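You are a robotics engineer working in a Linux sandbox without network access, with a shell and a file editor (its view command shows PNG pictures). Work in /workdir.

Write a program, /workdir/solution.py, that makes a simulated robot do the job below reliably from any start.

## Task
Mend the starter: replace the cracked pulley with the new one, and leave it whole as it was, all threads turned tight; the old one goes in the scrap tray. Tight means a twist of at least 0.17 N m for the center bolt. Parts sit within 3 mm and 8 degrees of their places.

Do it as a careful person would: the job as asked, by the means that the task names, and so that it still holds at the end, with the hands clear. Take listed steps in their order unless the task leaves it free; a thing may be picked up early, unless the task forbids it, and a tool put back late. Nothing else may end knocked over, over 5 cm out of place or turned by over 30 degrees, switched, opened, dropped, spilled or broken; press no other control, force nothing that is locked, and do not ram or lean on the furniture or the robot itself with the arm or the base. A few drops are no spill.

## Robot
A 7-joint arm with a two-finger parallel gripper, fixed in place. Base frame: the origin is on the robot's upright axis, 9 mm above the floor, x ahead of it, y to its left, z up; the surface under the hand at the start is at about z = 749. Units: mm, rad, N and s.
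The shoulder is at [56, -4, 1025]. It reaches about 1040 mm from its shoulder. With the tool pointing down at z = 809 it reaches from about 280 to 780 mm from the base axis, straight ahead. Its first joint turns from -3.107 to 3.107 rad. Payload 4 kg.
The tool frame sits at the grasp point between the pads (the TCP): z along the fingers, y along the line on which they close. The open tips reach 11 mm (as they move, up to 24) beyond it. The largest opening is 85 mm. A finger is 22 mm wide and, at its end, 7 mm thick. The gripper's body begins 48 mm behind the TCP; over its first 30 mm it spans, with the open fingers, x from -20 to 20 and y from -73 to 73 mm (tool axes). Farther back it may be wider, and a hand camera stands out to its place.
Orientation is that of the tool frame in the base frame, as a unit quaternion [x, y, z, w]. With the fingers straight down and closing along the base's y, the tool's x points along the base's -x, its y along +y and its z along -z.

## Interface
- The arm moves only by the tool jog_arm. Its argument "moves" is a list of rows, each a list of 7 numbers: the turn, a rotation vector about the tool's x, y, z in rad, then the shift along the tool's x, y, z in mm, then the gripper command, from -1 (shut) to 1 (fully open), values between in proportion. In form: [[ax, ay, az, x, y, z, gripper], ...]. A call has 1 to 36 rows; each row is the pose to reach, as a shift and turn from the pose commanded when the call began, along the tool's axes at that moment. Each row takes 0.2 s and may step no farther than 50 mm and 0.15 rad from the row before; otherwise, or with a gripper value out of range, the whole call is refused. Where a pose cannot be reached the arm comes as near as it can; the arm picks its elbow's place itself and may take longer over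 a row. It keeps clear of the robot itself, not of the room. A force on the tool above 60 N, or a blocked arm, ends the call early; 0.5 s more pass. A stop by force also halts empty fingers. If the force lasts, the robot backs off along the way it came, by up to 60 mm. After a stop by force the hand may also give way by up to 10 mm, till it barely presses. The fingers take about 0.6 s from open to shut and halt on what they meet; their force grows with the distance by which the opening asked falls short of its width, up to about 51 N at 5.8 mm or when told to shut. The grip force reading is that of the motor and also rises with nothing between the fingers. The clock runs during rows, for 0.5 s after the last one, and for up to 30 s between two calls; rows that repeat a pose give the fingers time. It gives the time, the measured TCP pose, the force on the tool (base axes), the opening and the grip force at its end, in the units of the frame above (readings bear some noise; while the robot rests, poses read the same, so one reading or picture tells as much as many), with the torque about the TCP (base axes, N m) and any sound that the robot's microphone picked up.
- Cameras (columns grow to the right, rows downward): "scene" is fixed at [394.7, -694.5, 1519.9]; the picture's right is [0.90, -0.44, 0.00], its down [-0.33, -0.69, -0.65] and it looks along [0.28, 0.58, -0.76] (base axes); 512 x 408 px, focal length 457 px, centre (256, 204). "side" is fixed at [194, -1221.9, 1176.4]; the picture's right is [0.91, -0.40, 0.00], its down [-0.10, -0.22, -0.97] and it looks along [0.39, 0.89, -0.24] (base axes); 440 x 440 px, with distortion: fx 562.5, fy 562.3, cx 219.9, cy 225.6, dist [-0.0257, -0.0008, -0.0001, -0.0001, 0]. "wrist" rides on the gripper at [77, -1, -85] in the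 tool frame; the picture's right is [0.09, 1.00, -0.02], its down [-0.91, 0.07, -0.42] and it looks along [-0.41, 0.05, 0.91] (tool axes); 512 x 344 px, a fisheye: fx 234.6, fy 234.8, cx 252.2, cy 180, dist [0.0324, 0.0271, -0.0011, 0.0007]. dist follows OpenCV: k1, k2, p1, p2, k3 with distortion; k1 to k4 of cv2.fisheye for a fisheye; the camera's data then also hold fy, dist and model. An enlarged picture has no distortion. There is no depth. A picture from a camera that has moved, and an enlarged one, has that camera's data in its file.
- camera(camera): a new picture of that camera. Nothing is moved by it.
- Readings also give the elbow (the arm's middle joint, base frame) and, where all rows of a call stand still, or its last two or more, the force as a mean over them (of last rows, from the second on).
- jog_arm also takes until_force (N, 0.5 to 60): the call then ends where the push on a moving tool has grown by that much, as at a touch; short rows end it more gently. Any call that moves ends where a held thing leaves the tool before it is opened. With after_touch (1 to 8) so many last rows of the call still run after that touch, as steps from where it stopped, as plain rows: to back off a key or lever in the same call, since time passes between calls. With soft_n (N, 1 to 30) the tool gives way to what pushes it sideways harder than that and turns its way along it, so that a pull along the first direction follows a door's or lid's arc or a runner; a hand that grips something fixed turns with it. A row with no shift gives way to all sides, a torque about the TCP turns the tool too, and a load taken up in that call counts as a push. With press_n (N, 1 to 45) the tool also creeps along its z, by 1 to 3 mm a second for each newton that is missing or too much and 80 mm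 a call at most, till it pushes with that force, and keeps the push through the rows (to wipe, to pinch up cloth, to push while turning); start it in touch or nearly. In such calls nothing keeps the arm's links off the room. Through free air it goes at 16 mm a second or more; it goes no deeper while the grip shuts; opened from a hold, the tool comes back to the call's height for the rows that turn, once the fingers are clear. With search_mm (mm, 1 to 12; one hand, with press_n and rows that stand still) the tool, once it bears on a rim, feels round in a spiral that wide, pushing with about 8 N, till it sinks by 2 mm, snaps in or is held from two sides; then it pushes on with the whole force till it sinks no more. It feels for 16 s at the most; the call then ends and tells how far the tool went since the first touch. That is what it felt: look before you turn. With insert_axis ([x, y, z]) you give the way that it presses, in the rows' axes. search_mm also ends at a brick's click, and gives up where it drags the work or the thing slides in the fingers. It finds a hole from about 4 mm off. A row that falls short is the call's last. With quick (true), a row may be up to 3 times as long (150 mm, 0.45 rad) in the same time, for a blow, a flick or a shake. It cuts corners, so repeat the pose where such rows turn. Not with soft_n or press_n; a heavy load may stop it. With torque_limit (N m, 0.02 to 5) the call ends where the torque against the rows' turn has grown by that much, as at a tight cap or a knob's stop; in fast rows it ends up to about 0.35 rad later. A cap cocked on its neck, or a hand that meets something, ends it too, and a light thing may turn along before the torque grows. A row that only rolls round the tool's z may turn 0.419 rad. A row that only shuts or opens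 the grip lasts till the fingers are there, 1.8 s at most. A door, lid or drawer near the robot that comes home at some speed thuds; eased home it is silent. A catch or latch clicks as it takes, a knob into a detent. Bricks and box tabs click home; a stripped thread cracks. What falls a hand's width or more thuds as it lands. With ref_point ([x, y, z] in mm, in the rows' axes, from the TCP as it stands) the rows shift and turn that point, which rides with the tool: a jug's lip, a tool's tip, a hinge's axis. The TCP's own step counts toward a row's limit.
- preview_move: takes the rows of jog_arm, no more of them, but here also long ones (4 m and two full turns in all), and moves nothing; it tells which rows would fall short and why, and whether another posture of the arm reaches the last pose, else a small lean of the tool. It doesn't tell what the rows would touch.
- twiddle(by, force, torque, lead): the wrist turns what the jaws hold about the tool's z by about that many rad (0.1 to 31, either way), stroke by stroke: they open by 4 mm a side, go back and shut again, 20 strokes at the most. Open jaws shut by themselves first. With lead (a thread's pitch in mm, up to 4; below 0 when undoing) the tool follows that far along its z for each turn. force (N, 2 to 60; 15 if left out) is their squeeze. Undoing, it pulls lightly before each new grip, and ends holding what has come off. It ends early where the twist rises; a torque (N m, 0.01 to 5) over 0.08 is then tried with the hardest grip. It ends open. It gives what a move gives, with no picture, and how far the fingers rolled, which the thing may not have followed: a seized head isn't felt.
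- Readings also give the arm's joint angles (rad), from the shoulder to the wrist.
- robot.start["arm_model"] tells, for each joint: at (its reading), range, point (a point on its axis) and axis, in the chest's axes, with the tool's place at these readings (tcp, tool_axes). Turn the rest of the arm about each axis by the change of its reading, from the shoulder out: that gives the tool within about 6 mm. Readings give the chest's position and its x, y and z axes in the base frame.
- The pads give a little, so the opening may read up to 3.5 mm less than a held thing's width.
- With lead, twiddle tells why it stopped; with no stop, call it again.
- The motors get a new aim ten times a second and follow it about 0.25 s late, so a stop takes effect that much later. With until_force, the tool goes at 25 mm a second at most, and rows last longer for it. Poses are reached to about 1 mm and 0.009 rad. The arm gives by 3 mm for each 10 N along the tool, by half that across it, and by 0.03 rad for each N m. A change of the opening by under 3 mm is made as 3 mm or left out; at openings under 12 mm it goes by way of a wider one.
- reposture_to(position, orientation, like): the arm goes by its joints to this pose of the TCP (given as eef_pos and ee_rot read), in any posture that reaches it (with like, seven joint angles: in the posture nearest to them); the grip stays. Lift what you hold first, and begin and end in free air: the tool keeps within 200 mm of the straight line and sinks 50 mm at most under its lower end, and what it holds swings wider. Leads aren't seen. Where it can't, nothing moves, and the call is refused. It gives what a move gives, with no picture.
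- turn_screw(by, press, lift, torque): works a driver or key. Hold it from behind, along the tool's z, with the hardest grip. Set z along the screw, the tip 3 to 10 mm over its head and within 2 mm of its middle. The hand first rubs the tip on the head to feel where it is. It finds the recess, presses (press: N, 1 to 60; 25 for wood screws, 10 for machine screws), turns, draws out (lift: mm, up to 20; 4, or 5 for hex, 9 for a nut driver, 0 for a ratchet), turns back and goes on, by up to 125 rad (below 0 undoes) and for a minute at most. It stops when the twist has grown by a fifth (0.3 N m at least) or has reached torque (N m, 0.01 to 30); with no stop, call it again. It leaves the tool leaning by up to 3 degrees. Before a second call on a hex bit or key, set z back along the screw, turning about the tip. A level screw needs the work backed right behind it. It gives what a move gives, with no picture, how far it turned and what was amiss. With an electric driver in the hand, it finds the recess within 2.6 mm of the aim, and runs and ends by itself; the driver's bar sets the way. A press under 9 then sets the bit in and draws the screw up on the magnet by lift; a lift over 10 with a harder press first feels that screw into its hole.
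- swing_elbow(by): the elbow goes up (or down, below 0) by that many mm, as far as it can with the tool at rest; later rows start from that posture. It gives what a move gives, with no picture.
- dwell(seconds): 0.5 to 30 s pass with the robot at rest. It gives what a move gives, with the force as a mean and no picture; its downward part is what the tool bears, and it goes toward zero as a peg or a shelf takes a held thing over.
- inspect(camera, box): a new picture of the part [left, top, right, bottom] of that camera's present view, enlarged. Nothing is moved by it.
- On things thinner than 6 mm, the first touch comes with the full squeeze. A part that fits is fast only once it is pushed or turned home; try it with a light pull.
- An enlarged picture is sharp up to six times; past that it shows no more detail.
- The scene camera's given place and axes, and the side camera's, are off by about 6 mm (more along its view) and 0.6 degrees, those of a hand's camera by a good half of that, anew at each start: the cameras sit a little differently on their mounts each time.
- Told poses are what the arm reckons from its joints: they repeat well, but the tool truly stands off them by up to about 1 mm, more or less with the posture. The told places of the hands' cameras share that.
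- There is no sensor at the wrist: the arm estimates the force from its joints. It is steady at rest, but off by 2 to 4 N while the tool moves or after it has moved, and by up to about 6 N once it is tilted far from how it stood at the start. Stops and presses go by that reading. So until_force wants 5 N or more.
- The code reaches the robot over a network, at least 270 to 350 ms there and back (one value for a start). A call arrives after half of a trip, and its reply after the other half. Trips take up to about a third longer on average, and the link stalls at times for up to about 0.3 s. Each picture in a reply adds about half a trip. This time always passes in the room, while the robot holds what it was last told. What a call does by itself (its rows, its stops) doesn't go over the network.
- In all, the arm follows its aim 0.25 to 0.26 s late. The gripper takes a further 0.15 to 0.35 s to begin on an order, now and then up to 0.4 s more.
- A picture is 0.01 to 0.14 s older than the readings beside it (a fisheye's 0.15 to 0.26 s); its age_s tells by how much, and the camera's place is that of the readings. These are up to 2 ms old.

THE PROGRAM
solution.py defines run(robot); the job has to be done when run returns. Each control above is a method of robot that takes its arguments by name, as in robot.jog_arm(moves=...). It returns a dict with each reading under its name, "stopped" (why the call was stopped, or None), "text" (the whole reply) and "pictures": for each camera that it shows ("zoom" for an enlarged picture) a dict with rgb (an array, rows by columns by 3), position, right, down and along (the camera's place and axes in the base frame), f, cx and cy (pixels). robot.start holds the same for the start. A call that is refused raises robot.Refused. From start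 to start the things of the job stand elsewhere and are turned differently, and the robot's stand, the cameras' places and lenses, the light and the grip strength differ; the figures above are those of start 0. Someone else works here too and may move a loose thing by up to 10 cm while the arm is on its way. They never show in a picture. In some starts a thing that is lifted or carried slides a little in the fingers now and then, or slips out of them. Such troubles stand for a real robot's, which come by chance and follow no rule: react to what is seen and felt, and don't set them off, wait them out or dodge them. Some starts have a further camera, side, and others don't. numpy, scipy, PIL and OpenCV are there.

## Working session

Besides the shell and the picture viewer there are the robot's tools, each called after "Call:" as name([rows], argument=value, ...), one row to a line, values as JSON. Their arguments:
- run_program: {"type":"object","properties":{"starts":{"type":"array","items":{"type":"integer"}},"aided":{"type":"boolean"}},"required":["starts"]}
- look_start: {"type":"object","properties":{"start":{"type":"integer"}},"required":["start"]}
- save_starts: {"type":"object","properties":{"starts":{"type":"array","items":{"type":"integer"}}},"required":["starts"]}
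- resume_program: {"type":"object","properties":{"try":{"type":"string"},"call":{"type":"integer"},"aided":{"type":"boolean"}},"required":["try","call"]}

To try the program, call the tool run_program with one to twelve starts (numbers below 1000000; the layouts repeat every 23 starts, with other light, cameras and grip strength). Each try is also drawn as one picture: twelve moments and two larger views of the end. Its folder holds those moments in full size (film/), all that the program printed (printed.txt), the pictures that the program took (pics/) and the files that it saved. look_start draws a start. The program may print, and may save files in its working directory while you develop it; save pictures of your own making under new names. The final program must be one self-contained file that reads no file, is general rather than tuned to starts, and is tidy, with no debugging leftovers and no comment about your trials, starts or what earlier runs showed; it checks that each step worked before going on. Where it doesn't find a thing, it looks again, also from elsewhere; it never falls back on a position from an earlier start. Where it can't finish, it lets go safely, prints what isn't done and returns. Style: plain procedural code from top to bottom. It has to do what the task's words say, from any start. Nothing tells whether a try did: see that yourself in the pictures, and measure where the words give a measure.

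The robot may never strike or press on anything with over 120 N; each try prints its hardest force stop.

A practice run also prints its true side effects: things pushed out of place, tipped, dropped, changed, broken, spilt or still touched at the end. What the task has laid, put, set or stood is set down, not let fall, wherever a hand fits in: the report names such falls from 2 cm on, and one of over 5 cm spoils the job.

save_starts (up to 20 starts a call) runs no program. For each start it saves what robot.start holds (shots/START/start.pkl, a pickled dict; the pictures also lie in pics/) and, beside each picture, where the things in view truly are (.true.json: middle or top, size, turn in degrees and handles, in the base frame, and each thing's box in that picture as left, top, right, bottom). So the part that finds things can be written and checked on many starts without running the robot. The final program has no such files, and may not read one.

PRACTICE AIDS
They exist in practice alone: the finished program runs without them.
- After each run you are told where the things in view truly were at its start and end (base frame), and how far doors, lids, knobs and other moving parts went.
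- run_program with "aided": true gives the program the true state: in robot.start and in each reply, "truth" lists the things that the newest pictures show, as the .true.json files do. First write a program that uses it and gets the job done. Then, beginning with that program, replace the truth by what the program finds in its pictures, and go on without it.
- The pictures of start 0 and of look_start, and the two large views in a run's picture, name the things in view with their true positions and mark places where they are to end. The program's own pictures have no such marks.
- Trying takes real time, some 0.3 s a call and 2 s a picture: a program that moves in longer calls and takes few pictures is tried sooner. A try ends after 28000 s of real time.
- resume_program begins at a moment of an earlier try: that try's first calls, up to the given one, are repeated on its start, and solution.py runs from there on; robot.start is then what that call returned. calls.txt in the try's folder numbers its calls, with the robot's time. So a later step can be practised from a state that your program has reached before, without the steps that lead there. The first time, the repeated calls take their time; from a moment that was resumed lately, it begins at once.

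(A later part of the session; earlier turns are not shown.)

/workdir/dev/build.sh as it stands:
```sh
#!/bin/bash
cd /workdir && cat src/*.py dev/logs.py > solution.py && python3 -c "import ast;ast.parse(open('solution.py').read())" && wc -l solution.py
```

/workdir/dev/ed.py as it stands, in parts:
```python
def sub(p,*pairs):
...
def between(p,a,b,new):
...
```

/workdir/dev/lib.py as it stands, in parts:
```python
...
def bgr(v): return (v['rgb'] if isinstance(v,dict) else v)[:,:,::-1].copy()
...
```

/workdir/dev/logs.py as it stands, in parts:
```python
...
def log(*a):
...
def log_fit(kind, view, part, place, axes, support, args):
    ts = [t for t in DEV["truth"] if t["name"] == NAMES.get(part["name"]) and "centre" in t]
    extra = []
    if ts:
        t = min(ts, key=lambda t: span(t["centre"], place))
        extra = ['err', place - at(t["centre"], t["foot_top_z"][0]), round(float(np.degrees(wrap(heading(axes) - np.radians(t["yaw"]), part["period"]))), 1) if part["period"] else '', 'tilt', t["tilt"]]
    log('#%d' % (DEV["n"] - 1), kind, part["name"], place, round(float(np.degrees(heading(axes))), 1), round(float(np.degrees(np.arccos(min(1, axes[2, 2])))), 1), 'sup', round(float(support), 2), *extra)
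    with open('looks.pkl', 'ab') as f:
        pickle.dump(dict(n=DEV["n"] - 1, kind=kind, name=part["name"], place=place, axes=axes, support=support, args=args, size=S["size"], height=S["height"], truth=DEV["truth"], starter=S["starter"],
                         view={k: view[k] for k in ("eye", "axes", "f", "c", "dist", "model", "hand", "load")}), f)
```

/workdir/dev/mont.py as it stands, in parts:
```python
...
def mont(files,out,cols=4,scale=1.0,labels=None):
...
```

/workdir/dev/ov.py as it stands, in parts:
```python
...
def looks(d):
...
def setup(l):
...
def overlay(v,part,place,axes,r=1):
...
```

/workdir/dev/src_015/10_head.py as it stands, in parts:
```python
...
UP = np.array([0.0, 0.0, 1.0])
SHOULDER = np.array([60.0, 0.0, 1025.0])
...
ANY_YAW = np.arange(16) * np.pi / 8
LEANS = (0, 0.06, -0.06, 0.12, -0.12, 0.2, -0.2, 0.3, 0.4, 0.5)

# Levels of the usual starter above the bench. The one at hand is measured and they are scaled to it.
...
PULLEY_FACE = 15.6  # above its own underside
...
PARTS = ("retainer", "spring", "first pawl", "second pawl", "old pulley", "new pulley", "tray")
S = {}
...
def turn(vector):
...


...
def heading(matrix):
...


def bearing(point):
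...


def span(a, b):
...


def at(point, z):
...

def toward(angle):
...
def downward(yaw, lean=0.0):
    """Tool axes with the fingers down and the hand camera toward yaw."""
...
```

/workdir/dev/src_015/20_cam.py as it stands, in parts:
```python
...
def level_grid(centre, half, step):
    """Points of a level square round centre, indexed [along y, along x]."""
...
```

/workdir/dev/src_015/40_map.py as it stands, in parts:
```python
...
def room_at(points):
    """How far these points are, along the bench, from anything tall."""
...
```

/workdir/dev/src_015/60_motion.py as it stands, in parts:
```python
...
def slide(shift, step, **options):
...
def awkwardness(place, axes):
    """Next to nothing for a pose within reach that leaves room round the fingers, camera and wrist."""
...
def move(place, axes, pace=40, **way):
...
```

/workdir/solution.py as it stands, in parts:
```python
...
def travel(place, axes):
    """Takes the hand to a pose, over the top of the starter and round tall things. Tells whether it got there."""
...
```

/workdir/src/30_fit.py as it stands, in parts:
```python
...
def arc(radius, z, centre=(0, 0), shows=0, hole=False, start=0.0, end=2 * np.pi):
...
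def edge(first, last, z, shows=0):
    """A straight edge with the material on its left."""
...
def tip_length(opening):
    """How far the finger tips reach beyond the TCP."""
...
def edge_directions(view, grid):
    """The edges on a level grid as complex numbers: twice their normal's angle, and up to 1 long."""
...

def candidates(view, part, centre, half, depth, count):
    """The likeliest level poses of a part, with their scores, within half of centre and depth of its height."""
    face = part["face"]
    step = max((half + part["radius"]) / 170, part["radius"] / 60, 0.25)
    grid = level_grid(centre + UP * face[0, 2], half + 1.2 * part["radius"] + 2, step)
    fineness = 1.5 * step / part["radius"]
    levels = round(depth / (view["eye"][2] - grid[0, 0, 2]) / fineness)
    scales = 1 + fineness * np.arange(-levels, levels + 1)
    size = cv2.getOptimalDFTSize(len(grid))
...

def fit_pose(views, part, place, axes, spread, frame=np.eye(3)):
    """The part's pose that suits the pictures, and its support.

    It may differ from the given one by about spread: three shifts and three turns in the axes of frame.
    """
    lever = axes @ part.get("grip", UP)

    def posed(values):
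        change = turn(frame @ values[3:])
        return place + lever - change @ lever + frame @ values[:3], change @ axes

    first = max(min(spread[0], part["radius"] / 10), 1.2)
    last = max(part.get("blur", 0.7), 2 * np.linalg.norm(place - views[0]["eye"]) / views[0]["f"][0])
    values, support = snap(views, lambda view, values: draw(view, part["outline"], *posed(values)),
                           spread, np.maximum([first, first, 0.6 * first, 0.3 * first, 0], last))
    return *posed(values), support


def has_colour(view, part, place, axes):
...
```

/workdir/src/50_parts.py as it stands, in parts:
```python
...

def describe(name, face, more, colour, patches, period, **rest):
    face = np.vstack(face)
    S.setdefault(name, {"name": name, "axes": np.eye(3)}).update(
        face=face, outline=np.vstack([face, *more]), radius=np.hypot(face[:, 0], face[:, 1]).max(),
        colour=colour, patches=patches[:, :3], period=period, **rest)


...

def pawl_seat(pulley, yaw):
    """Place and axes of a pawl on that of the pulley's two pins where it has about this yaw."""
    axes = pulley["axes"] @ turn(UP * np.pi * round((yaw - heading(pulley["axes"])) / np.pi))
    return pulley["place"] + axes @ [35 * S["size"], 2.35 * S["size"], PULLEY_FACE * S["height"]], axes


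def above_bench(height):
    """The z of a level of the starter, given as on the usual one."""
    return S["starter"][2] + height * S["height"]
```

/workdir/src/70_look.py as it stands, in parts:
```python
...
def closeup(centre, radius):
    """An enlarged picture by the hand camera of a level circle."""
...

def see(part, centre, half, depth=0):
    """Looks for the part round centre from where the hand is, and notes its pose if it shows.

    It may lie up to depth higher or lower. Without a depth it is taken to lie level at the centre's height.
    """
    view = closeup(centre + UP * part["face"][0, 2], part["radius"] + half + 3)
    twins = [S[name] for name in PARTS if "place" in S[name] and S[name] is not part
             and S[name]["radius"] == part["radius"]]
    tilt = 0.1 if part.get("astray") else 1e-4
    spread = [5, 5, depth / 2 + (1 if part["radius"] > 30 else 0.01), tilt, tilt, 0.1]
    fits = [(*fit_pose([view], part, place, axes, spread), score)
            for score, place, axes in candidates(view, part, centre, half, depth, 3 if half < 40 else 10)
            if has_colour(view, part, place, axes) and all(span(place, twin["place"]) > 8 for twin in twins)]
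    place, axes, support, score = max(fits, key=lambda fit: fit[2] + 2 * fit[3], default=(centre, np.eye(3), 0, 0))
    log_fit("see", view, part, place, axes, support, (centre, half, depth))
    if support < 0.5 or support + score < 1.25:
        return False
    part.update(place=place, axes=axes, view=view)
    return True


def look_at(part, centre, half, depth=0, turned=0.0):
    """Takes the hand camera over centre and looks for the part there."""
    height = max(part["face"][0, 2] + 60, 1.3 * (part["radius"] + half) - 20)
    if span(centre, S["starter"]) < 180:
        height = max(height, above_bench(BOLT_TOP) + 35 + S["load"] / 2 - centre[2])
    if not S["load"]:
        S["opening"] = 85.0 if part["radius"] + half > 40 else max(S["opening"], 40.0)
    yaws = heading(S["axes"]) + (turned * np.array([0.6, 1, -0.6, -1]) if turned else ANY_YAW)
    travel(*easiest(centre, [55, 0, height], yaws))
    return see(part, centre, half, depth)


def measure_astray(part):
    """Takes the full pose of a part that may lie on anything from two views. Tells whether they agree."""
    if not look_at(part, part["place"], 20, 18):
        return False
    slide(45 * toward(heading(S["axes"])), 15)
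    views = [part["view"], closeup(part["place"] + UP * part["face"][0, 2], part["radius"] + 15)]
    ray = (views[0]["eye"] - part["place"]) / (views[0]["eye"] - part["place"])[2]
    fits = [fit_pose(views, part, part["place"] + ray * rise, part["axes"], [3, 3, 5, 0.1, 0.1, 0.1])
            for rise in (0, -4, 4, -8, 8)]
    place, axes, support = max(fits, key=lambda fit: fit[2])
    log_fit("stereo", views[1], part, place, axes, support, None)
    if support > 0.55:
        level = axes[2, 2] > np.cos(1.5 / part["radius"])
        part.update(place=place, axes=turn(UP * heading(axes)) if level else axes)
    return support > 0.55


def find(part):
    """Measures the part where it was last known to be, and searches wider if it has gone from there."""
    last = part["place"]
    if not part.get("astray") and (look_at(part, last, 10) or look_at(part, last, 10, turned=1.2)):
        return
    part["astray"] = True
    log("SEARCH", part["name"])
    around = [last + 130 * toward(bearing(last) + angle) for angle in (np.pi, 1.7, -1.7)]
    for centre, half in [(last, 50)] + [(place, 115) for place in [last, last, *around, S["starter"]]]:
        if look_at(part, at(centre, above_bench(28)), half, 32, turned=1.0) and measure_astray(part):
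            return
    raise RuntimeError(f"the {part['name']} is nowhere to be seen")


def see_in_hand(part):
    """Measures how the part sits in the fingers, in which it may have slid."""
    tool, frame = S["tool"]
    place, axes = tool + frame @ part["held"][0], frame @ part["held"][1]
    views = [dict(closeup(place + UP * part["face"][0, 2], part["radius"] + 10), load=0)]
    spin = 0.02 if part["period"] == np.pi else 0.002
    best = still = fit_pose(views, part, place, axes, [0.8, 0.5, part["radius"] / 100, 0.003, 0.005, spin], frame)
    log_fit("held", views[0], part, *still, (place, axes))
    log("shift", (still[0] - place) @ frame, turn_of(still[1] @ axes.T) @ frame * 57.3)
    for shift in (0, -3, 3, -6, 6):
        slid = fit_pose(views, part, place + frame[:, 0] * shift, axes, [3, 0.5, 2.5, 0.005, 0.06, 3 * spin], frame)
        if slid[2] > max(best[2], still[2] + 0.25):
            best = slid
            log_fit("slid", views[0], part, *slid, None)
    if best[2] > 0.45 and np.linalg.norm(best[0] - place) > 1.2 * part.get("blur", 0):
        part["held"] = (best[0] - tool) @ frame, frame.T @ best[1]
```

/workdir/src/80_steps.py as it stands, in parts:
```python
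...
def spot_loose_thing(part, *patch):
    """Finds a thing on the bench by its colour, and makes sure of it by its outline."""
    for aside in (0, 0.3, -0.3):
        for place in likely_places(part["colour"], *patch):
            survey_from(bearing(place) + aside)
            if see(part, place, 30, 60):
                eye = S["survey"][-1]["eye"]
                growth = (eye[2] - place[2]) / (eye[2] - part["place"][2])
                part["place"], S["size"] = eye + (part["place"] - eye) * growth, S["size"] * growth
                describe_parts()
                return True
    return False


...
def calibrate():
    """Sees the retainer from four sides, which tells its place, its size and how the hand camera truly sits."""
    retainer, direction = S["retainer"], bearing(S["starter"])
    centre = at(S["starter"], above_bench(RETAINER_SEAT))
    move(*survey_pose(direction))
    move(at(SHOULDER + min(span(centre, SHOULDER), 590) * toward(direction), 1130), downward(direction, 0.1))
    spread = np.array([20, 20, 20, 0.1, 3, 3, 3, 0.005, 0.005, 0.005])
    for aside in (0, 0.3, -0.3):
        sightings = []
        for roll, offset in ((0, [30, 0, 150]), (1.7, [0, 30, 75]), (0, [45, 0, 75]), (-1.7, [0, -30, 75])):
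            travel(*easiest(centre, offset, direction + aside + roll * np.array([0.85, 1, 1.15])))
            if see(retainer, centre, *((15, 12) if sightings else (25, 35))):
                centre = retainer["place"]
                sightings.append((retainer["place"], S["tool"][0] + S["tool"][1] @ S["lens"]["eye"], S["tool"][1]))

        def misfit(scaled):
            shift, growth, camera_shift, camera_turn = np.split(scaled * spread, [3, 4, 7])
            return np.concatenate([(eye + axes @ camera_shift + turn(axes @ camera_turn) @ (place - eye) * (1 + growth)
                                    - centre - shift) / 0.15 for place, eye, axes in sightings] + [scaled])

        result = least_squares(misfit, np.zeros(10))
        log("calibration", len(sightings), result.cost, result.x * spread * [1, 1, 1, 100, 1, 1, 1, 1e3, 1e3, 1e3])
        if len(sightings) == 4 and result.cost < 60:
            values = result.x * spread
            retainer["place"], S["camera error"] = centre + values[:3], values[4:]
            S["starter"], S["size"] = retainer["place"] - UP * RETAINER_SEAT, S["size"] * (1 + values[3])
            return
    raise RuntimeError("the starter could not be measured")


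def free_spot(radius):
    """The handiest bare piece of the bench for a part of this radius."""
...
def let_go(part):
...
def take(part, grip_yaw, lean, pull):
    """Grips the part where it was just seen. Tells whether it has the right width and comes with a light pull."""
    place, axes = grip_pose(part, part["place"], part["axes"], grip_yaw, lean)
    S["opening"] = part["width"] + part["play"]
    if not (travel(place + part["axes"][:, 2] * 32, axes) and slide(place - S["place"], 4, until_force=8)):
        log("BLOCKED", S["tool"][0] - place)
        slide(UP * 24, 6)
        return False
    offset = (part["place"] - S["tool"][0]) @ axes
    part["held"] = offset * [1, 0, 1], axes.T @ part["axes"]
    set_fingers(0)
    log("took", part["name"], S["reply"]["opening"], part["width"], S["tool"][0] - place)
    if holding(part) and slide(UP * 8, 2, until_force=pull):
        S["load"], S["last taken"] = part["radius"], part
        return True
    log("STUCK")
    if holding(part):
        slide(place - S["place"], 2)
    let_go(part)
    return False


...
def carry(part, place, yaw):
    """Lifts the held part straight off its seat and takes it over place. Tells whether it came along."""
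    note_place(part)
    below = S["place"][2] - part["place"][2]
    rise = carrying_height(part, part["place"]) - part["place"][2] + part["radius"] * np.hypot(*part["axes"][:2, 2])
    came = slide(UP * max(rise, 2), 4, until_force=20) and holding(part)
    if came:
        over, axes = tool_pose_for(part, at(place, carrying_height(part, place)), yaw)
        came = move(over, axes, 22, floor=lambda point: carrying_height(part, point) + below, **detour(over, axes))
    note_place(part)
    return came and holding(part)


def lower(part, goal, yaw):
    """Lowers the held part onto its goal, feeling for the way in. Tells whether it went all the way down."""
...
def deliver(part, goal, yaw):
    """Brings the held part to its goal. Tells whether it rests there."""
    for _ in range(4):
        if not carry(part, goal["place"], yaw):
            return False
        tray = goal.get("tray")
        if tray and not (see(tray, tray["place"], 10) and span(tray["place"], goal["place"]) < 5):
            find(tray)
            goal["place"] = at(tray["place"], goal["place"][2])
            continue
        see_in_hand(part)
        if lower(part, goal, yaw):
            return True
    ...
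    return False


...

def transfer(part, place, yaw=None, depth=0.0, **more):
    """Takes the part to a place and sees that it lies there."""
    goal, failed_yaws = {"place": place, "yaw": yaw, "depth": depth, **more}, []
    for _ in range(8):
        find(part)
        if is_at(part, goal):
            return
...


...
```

View /workdir/dev/a.png

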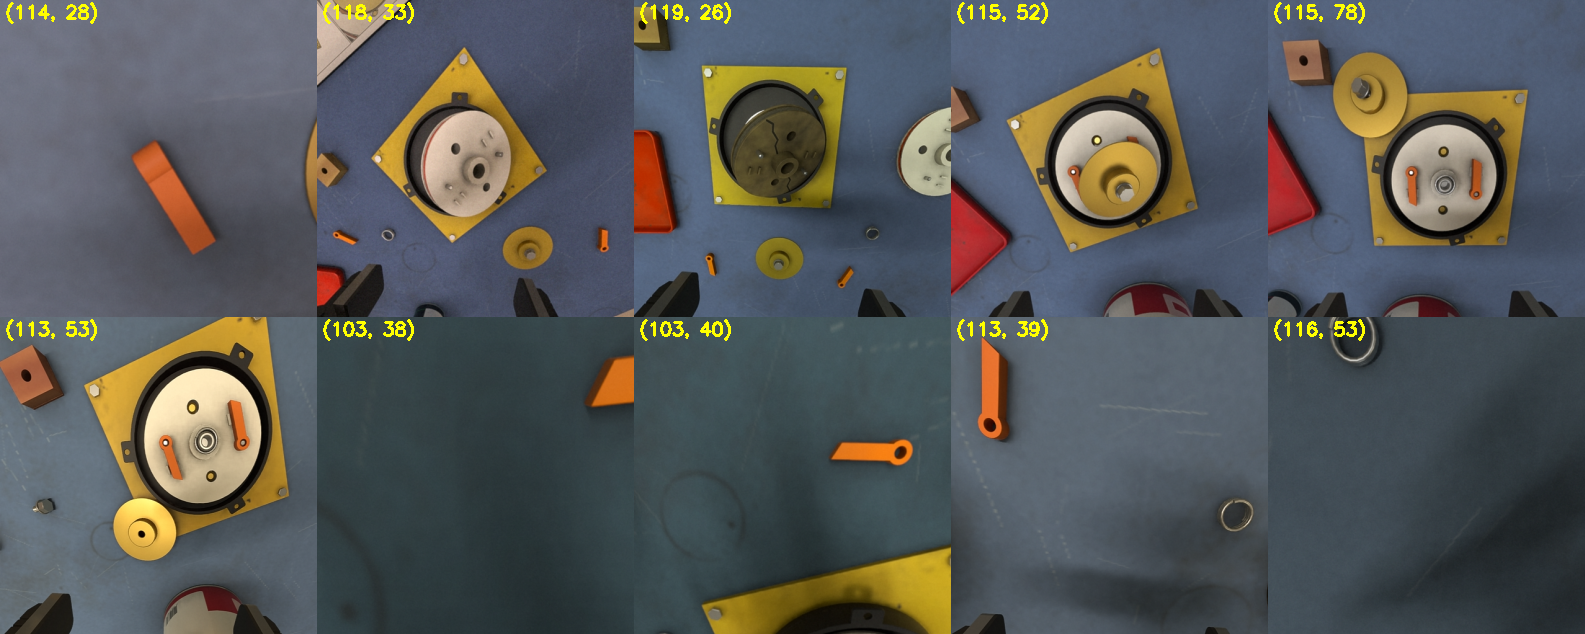

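```bash
cd /workdir; cp -r src dev/src_017; cat > /tmp/e6.py <<'EOF'
import sys; sys.path.insert(0,'/workdir/dev')
from ed import *
between('src/30_fit.py','def candidates(','def fit_pose(','''def candidates(view, part, centre, half, depth, count, tilts=(np.eye(3),)):
    """The part's likeliest scores, places, tilts and yaws, within half of centre and depth of its height."""
    face = part["face"]
    step = max((half + part["radius"]) / 170, part["radius"] / 60, 0.25)
    middle = centre + tilts[0][:, 2] * face[0, 2]
    grid, ray = level_grid(middle, half + 1.2 * part["radius"] + 2, step), view["eye"] - middle
    fineness = 1.5 * step / part["radius"]
    levels = round(depth / ray[2] / fineness)
    scales = 1 + fineness * np.arange(-levels, levels + 1)
    yaws = heading(part["axes"]) + np.arange(0, part["period"] + 1e-6, 1.5 * fineness) - part["period"] / 2
    turns = [(tilt, yaw) for tilt in tilts for yaw in yaws]
    size = cv2.getOptimalDFTSize(len(grid))
    spectrum = fft.fft2(edge_directions(view, grid), (size, size))
    best, best_turn = np.zeros((2, len(scales), *grid.shape[:2]))
    for number, (tilt, yaw) in enumerate(turns):
        flatten = [1, 1j, -(ray[0] + 1j * ray[1]) / ray[2]] @ (tilt @ turn(UP * yaw))[:, :2]
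        normals = 1j * (face[:, 3] * flatten[1] - face[:, 4] * flatten[0])
        for level, scale in enumerate(scales):
            points = np.rint(face[:, :2] @ flatten * scale / step)
            pattern = np.zeros((size, size), np.complex64)
            np.add.at(pattern, (points.imag.astype(int), points.real.astype(int)), (normals / abs(normals)) ** 2)
            score = fft.ifft2(spectrum * fft.fft2(pattern).conj()).real[:len(grid), :len(grid)] / len(face)
            best_turn[level][score > best[level]] = number
            best[level] = np.maximum(best[level], score)
    best[:, np.linalg.norm(grid - middle, axis=2) > half] = 0
    found = []
    while len(found) < count and best.max() > 0.1:
        level, row, column = cell = np.unravel_index(np.argmax(best), best.shape)
        tilt, yaw = turns[int(best_turn[cell])]
        place = view["eye"] + (grid[row, column] - view["eye"]) / scales[level] - tilt[:, 2] * face[0, 2]
        found.append((best[cell], place, tilt, yaw))
        near = np.linalg.norm(grid - grid[row, column], axis=2) < 0.2 * part["radius"] + 0.05 * half
        best[max(level - 2, 0):level + 3, near] = 0
    return found


def leaning_candidates(view, part, centre, half, depth):
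    """The same for a disc that leans on something: its rim is sought first, then its yaw."""
    tilts = [turn(toward(np.pi * k / (3 * ring + 1)) * np.arccos(1 - 0.05 * ring))
             for ring in range(8) for k in range(3 * ring + 1)]
    rim = dict(part, face=arc(part["radius"], part["face"][0, 2]), period=0)
    return [found for _, place, tilt, _ in candidates(view, rim, centre, half, depth, 4, tilts)
            for found in candidates(view, part, place, 3, 0, 1, [tilt])]


''')
open('src/30_fit.py','a').write('''

def sightings(view, part, centre, half, depth):
    """The poses (merit, place, axes) in which the picture shows the part, other than where its twin lies."""
    twins = [S[name]["place"] for name in PARTS if "place" in S[name] and name != part["name"]
             and name.split()[-1] == part["name"].split()[-1]]
    slant = 0.1 if part["astray"] else 1e-4
    spread = [5, 5, depth / 2 + (1 if part["radius"] > 30 else 0.01), slant, slant, 0.1]
    guesses, found = candidates(view, part, centre, half, depth, 3 if half < 40 else 10), []
    if part["astray"] and part.get("disc"):
        guesses += leaning_candidates(view, part, centre, half, depth)
    for score, place, tilt, yaw in guesses:
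        axes = tilt @ turn(UP * yaw)
        if has_colour(view, part, place, axes) and all(span(place, twin) > 8 for twin in twins):
            place, axes, support = fit_pose([view], part, place, axes, spread)
            if support > 0.5 and support + score > 1.25:
                found.append((support + 2 * score, place, axes))
    return found
''')
between('src/50_parts.py','def describe(','def pawl_seat(','''def shape(face, more, patches, period, upright=True, **rest):
    face = np.vstack(face)
    return dict(face=face, outline=np.vstack([face, *more]), radius=np.hypot(face[:, 0], face[:, 1]).max(),
                patches=patches[:, :3], period=period, upright=upright, **rest)


def describe(name, colour, *shapes):
    """Notes a part with a shape for each way that it may lie, the upright one first."""
    part = S.setdefault(name, {"name": name, "axes": np.eye(3), "astray": False})
    part.update(shapes[0], colour=colour, shapes=shapes)


def rectangle(half_x, half_y, z, shows=0):
    corners = np.array([(1, -1), (1, 1), (-1, 1), (-1, -1)]) * [half_x, half_y]
    return [edge(corners[k - 1], corners[k], z, shows) for k in range(4)]


def pawl_shapes(s, h):
    """A pawl upright, on its back and on its side."""
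    corners = np.array([(4.25, -10.5), (4.25, 17.3), (-4.25, 21.6), (-4.25, -10.5)]) * s
    top, foot = (np.vstack([arc(6.15 * s, z, (0, -15 * s), shows, start=2.4, end=7.0)]
                           + [edge(corners[k], corners[k + 1], z, shows) for k in range(3)])
                 for z, shows in ((10.5 * h, -1), (0, 1)))
    eye, mirror = arc(3.2 * s, 10.5 * h, (0, -15 * s), hole=True), [-1, 1, 1, -1, 1, 1]
    patches = edge((0, -10 * s), (0, 18 * s), 9.5 * h)
    grip = dict(grip=np.array([0, 4 * s, 5.2 * h]), play=6, grip_yaws=[-np.pi / 2, np.pi / 2], length=42.7 * s)
    sides = [rectangle(5.25 * h, 21.4 * s, z * s, shows) for z, shows in ((9, -1), (1, 1), (6, 0))]
    return (shape([top, eye], [foot], patches, 2 * np.pi, width=8.5 * s, **grip),
            shape([top * mirror, eye], [foot * mirror], patches, 2 * np.pi, False, width=8.5 * s, **grip),
            shape(sides[0][1::2] + sides[2][::2], sides[1][1::2], patches, np.pi, False, width=10.5 * h, **grip))


def spring_shapes(s, h):
    """The spring on one of its ends, and on its side."""
    top, foot = ([arc(10.35 * s, z * h, shows=shows), arc(8.3 * s, z * h, shows=shows, hole=True)]
                 for z, shows in ((8.8, -1), (2.2, 1)))
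    coils = [edge((x * h, -8 * s), (x * h, 8 * s), 18 * s) for x in (-3.3, -1.1, 1.1, 3.3)]
    grip = dict(grip=UP * 2.5, width=21.5 * s, length=21.5 * s, play=12, blur=1.0)
    return (shape(top, foot, arc(9.4 * s, 10 * h), 0, grip_yaws=ANY_YAW, **grip),
            shape(rectangle(5.5 * h, 10.5 * s, 14 * s) + coils, [], arc(3, 20 * s), np.pi, False,
                  grip_yaws=[0, np.pi], **grip))


def describe_parts():
    """The shapes of the parts, for a starter s times as wide and h times as high as the usual one."""
    s, h = S["size"], S["height"]
    describe("retainer", "brass", shape(
        [arc(42.5 * s, 1.5 * h, shows=-1), arc(42.5 * s, 0.3 * h, shows=1)], [], arc(38 * s, 1.8 * h), 0,
        disc=True, grip=UP * (1.8 * h + 2), width=35.6 * s, play=14, grip_yaws=ANY_YAW))
    face = PULLEY_FACE * h
    pulley = shape([arc(58 * s, face)] + [arc(5.6 * s, face, (0, y * s), hole=True) for y in (-32, 32)],
                   [arc(8.1 * s, 29.6 * h, hole=True)], arc(51 * s, face), np.pi,
                   disc=True, grip=UP * (face + 3.5), width=29 * s, play=11, grip_yaws=ANY_YAW)
    describe("old pulley", "dull", pulley)
    describe("new pulley", "white", pulley)
    describe("spring", "dull", *spring_shapes(s, h))
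    describe("first pawl", "orange", *pawl_shapes(s, h))
    describe("second pawl", "orange", *pawl_shapes(s, h))
    describe("empty housing", "dull", shape([arc(42 * s, 0)], [], arc(26 * s, 0), 0))
    describe("tray", "red", shape(rectangle(77.2 * s, 77.2 * s, 21 * h), [], arc(72 * s, 15 * h), np.pi / 2))


''')
between('src/70_look.py','def see(','def look_at(','''def see(part, centre, half, depth=0):
    """Looks for the part round centre from where the hand is, and notes its pose if it shows.

    It may lie up to depth higher or lower. Only a part that is astray may lean or lie on another face.
    """
    view = closeup(centre + UP * part["face"][0, 2], part["radius"] + half + 3)
    found = [(*sighting, form) for form in (part["shapes"] if part["astray"] else [{}])
             for sighting in sightings(view, {**part, **form}, centre, half, depth)]
    if found:
        _, place, axes, form = max(found, key=lambda sighting: sighting[0])
        part.update(form, place=place, axes=axes, view=view)
    log_fit("see", view, part, part["place"] if found else centre, part["axes"], max([f[0] / 3 for f in found] + [0]), (centre, half, depth))
    return bool(found)


''')
between('src/70_look.py','def measure_astray(','def see_in_hand(','''def measure_astray(part):
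    """Takes the full pose of a part that may lie on anything from two views. Tells whether they agree."""
    if not look_at(part, part["place"], 20, 22):
        return False
    slide(45 * toward(heading(S["axes"])), 15)
    views = [part["view"], closeup(part["place"] + UP * part["face"][0, 2], part["radius"] + 20)]
    middle = part["place"] + part["axes"][:, 2] * part["face"][0, 2]
    ray = (views[0]["eye"] - middle) / np.linalg.norm(views[0]["eye"] - middle)
    leaning_back = turn(np.pi * ray) @ part["axes"] @ turn(np.pi * UP)  # looks much the same in the first view
    fits = [fit_pose(views, part, middle + ray * rise - axes[:, 2] * part["face"][0, 2], axes, [3, 3, 5, 0.1, 0.1, 0.1])
            for axes in ([part["axes"], leaning_back] if part.get("disc") else [part["axes"]])
            for rise in (0, -4, 4, -8, 8)]
    place, axes, support = max(fits, key=lambda fit: fit[2])
    log_fit("stereo", views[1], part, place, axes, support, None)
    if support > 0.6:
        level = axes[2, 2] > np.cos(1.5 / part["radius"])
        part["axes"] = turn(UP * heading(axes)) if level else axes
        part["place"] = at(place, above_bench(0)) if place[2] < above_bench(1.5) else place
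    return support > 0.6


def find(part):
    """Measures the part where it was last known to be, and searches the bench if it has gone from there."""
    last = part["place"]
    if not part["astray"] and (look_at(part, last, 10) or look_at(part, last, 10, turned=1.2)):
        return
    part["astray"] = True
    log("SEARCH", part["name"])
    around = [SHOULDER + reach * toward(bearing(S["starter"]) + 160 * k / reach)
              for reach in (400, 560, 720) for k in range(-3, 4)]
    around = [place for place in around if room_at(place) > 100] + [S["starter"], last, last]
    for centre, half in [(last, 50)] + [(place, 115) for place in sorted(around, key=lambda place: span(place, last))]:
        if look_at(part, at(centre, above_bench(30)), half, 36, turned=1.0) and measure_astray(part):
            return
    raise RuntimeError(f"the {part['name']} is nowhere to be seen")


''')
sub('src/80_steps.py',('sightings','looks'),
 ('''def transfer(part, place, yaw=None, depth=0.0, **more):
    """Takes the part to a place and sees that it lies there."""
    goal, failed_yaws = {"place": place, "yaw": yaw, "depth": depth, **more}, []
    for _ in range(8):
        find(part)
''','''def roll_over(part, yaw):
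    """Takes a fallen part by its ends with the hand leaning far back, and sets it down on its next face."""
    ends = dict(part, grip=toward(yaw - heading(part["axes"])) * 6.5 + UP * 2.5, width=part["length"], play=12)
    if take(ends, np.pi * round((yaw - heading(part["axes"])) / np.pi), ROLLING_LEANS[0], pull=12):
        axes = downward(yaw, ROLLING_LEANS[1])
        move(part["place"] + toward(yaw) * 6.5 + UP * 16 - axes[:, 2] * tip_length(ends["width"]), axes, pace=4)
        slide(-UP * 13, 1, until_force=5)
        log("ROLLED", S["reply"]["opening"], S["reply"]["stopped"])
        let_go(ends)
    part["astray"] = True
    move(S["place"] + UP * 30, downward(yaw))


def turn_upright(part):
    """Takes a part that has fallen over to where the hand has room to lean, and rolls it till it is upright."""
    spot = free_spot(70)
    yaw = min(ANY_YAW, key=lambda yaw: sum(awkwardness(spot + 50 * toward(yaw), downward(yaw, lean))
                                           for lean in ROLLING_LEANS)
              + max(160 - span(spot - 120 * toward(yaw), S["starter"]), 0))
    for _ in range(8):
        transfer(part, spot + 50 * toward(yaw), yaw, any_way_up=True)
        roll_over(part, yaw)
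        find(part)
        if part["upright"]:
            return
    raise RuntimeError(f"the {part['name']} has fallen over and could not be set upright")


def transfer(part, place, yaw=None, depth=0.0, tray=None, any_way_up=False):
    """Takes the part to a place and sees that it lies there."""
    goal, failed_yaws = {"place": place, "yaw": yaw, "depth": depth, "tray": tray}, []
    for _ in range(8):
        find(part)
        if not (part["upright"] or any_way_up):
            turn_upright(part)
'''),
 ('tray = goal.get("tray")','tray = goal["tray"]'))
sub('src/10_head.py',('''0.3, 0.4, 0.5)
''','''0.3, 0.4, 0.5, 0.6)
ROLLING_LEANS = (1.0, -0.35)
'''))
sub('dev/logs.py',('''kind, part["name"], place,''','''kind, part["name"] + ('' if part["upright"] else '-side' if part["period"] == np.pi else '-back'), place,'''),
 ('''name=part["name"], place=place''','''name=part["name"], form=[i for i, f in enumerate(part["shapes"]) if f["face"] is part["face"]][0], astray=part["astray"], place=place'''))
sub('dev/ov.py',('''describe_parts()
''','''describe_parts(); p=S[l['name']]; p.update(p['shapes'][l.get('form',0)],astray=l.get('astray',False))
'''))
EOF
python3 /tmp/e6.py; dev/build.sh; cd dev; cat > t15.py <<'EOF'
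from ov import *
ims=[];labs=[]
for s,ns in ((114,(20,27,28)),(118,(32,33,35)),(119,(25,26,28)),(115,(51,52,53,56,61,78))):
    L=looks(f'/workdir/runs/017_start{s}')
    for n in ns:
        l=[l for l in L if l['n']==n][0]
        if l['kind']!='see': continue
        v,p=setup(l); p['astray']=True; t=time.time()
        found=[(*x,f) for f in p['shapes'] for x in sightings(v,{**p,**f},*l['args'])]
        if not found: print(s,n,'none'); ims.append(bgr(v)); labs.append('none'); continue
        m,pl,ax,f=max(found,key=lambda x:x[0]); p.update(f)
        print(s,n,l['args'][1:],round(m/3,2),pl,round(np.degrees(np.arccos(ax[2,2]))),ax[:2,2],f['upright'],round(time.time()-t,1),'s')
        ims.append(overlay(v,p,pl,ax,1.3)); labs.append(f'{s} {n}')
mont(ims,'a.png',5,.6,labs)
EOF
python3 t15.py
```

```text
1270 solution.py
114 20 (10, 0) 0.97 [ 649.92 -142.99  778.4 ] 1 [-0.01  0.  ] True 0.5 s
114 27 (115, 32) 0.98 [473.93 -97.95 747.09] 4 [-0.   -0.07] False 2.0 s
114 28 (20, 18) 0.98 [473.96 -98.37 745.49] 1 [-0.02  0.01] False 4.3 s
118 32 none
118 33 none
118 35 none
119 25 none
119 26 none
119 28 none
115 51 none
115 52 (115, 32) 0.86 [ 651.52 -230.19  817.04] 36 [0.58 0.08] True 1.8 s
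115 53 (20, 18) 0.93 [ 663.72 -230.7   832.07] 0 [-0.01 -0.  ] True 0.8 s
115 56 (115, 32) 0.9 [ 653.59 -229.67  807.33] 38 [0.61 0.05] True 1.8 s
115 61 (20, 18) 0.79 [ 655.3  -228.51  814.69] 26 [0.44 0.01] True 0.8 s
115 78 (115, 32) 0.97 [ 762.71 -147.34  754.35] 8 [0.13 0.05] True 1.8 s
```

View /workdir/dev/a.png

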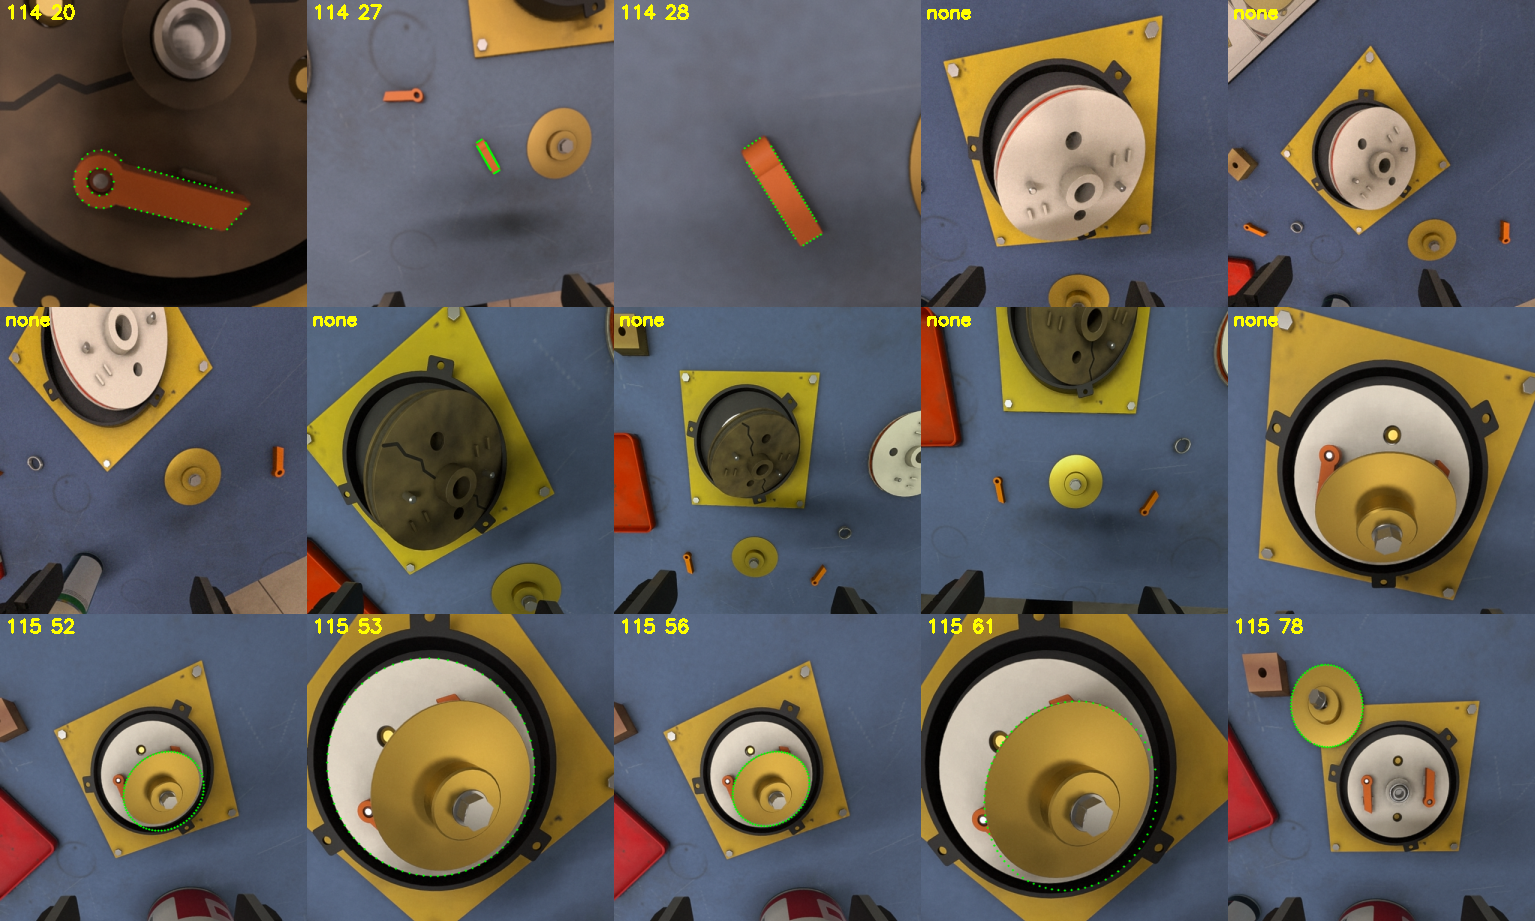

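```bash
cd /workdir; cat > /tmp/e7.py <<'EOF'
import sys; sys.path.insert(0,'/workdir/dev')
from ed import *
between('src/30_fit.py','''        flatten = [1, 1j''','''            score = fft.ifft2''','''        axes = tilt @ turn(UP * yaw)
        points = (face[:, :3] - UP * face[0, 2]) @ axes.T
        pairs = np.array([points, points + 0.1 * np.cross(axes[:, 2], face[:, 3:5] @ axes[:, :2].T)])
        for level, scale in enumerate(scales):
            rays = pairs - ray / scale
            cells, next_cells = (ray - rays * ray[2] / rays[..., 2:]) @ [1, 1j, 0] / step
            pattern = np.zeros((size, size), np.complex64)
            np.add.at(pattern, (np.rint(cells.imag).astype(int), np.rint(cells.real).astype(int)),
                      -np.exp(2j * np.angle(next_cells - cells)))
''')
between('src/30_fit.py','def leaning_candidates(','def fit_pose(','''def leaning_candidates(view, part, centre, half, depth):
    """The same for a disc that leans on something: its rim is sought first, then its hub and yaw."""
    rim, found = dict(part, face=arc(part["radius"], part["face"][0, 2]), period=0), []
    for quarter in range(4):
        tilts = [turn(toward((quarter + k / (2 * ring + 1)) * np.pi / 2) * np.arccos(1 - 0.055 * ring))
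                 for ring in range(7) for k in range(2 * ring + 1)]
        for _, place, tilt, _ in candidates(view, rim, centre, half, depth, 2, tilts):
            found += candidates(view, dict(part, face=part["outline"]), place, 3, 0, 1, [tilt])
    return found


''')
sub('src/30_fit.py',('''    guesses, found = candidates(view, part, centre, half, depth, 3 if half < 40 else 10), []
    if part["astray"] and part.get("disc"):
''','''    guesses, found = candidates(view, part, centre, half, depth, 3 if half < 40 else 10), []
    if part["astray"] and "hub" in part:
        part = dict(part, outline=np.vstack([part["outline"], part["hub"]]))
'''))
sub('src/50_parts.py',('''        disc=True, grip=UP * (1.8''','''        hub=arc(17.6 * s, 14.3 * h), grip=UP * (1.8'''),
 ('''arc(51 * s, face), np.pi,
                   disc=True, grip''','''arc(51 * s, face), np.pi, hub=arc(14.3 * s, 29.6 * h),
                   grip'''))
between('src/70_look.py','''    middle = part["place"] + part["axes"]''','''    place, axes, support = max(fits''','''    ray = (views[0]["eye"] - part["place"]) / (views[0]["eye"] - part["place"])[2]
    fits = [fit_pose(views, part, part["place"] + ray * rise, part["axes"], [3, 3, 5, 0.1, 0.1, 0.1])
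            for rise in (0, -4, 4, -8, 8)]
''')
sub('src/70_look.py',('above_bench(30)), half, 36','above_bench(35)), half, 42'))
sub('dev/t15.py',("*l['args'])]","*(l['args'] if l['args'][1]<40 else (at(l['args'][0],above_bench(35)),l['args'][1],42)))]"),("(114,(20,27,28)),",""),("(32,33,35)","(32,33,34)"),("(25,26,28)","(25,26,27)"),("(51,52,53,56,61,78)","(51,52,55,56,59,60,61,69,78)"))
EOF
python3 /tmp/e7.py; dev/build.sh; cd dev; python3 t15.py; grep -h 'see retainer' ../runs/017_start115/log.txt | grep '#\(51\|55\|59\|61\|69\|78\)' | awk '{print $2,$NF}' | xargs
```

```text
1273 solution.py
118 32 (50, 32) 0.83 [ 592.61 -364.85  854.47] 32 [-0.43 -0.31] True 4.5 s
118 33 (115, 32) 0.88 [ 592.64 -364.44  855.35] 32 [-0.44 -0.31] True 7.1 s
118 34 (115, 32) 0.91 [ 592.57 -364.49  855.4 ] 32 [-0.43 -0.31] True 7.5 s
119 25 (50, 32) 0.75 [ 650.76 -112.33  783.32] 43 [-0.54 -0.41] True 6.4 s
119 26 (115, 32) 0.68 [ 650.7  -111.69  783.93] 42 [-0.54 -0.4 ] True 8.0 s
119 27 none
115 51 none
115 52 (115, 32) 0.83 [ 648.58 -230.39  807.45] 26 [-0.42 -0.11] True 5.1 s
115 55 (50, 32) 0.73 [ 648.37 -230.38  807.11] 23 [-0.38 -0.11] True 5.3 s
115 56 (115, 32) 0.84 [ 648.67 -230.23  807.87] 26 [-0.42 -0.11] True 4.7 s
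115 59 (50, 32) 0.73 [ 648.33 -230.79  807.35] 23 [-0.38 -0.11] True 4.8 s
115 60 (115, 32) 0.84 [ 648.7  -230.04  807.8 ] 26 [-0.42 -0.11] True 4.7 s
115 61 (20, 18) 0.77 [ 648.76 -230.75  808.68] 23 [-0.36 -0.14] True 1.7 s
115 78 (115, 32) 0.93 [ 762.66 -147.18  753.99] 7 [0.11 0.06] True 4.4 s
#51 26 #55 26 #59 26 #61 26 #78 7
```

View /workdir/dev/a.png

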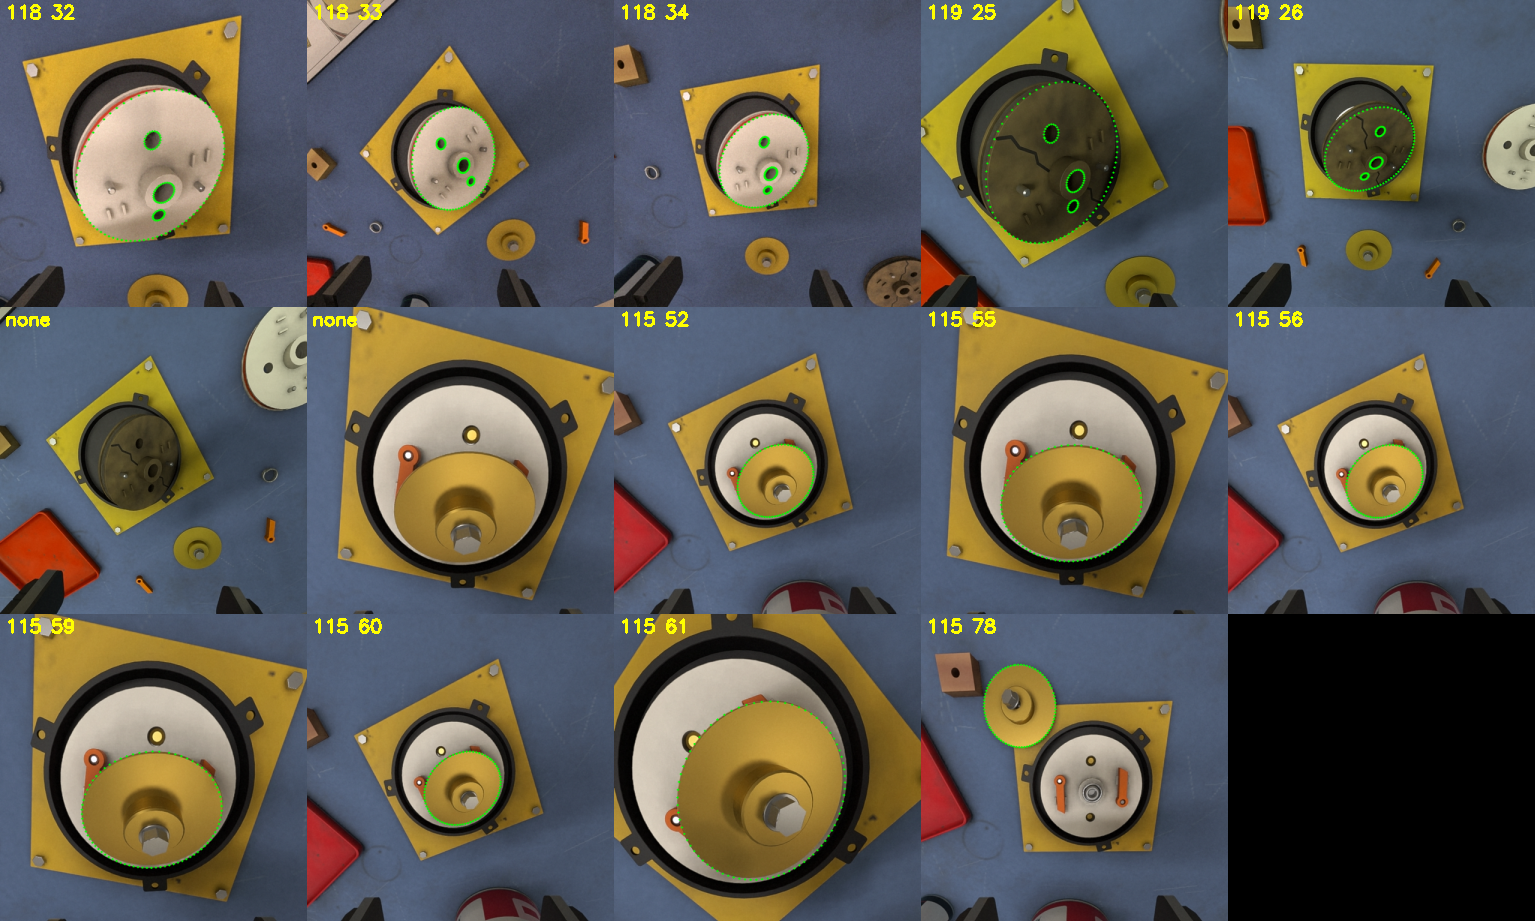

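```bash
cd /workdir; cat > /tmp/e8.py <<'EOF'
import sys; sys.path.insert(0,'/workdir/dev')
from ed import *
sub('src/50_parts.py',('''def above_bench(''','''def rim_rise(part):
    """How far the rim of a leaning part stands above its middle, and hangs below it."""
    return part["radius"] * np.hypot(*part["axes"][:2, 2])


def above_bench('''))
sub('src/70_look.py',('''    height = max(part["face"][0, 2] + 60, 1.3''','''    height = max(part["face"][0, 2] + rim_rise(part) + 60, 1.3'''),
 ('look_at(part, part["place"], 20, 22)','look_at(part, part["place"], 20, 22, turned=0.6)'))
sub('src/80_steps.py',('''part["place"][2] + part["radius"] * np.hypot(*part["axes"][:2, 2])''','''part["place"][2] + rim_rise(part)'''),
 ('''    if not (travel(place + part["axes"][:, 2] * 32, axes) and slide(place - S["place"], 4, until_force=8)):''',
  '''    before = place + part["axes"][:, 2] * 32
    if not (travel(before + UP * rim_rise(part), axes) and travel(before, axes)
            and slide(place - S["place"], 4, until_force=8)):'''))
EOF
python3 /tmp/e8.py; dev/build.sh; cat >> solution.py <<'EOF'

_park = park
def park(part, place):
    _park(part, place)
    if part["name"] == "first pawl":
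        turn_upright(part); log("UPRIGHT")
        turn_upright(S["spring"]); log("UPRIGHT")
        raise RuntimeError("end of practice")
EOF
```

```text
1280 solution.py
```

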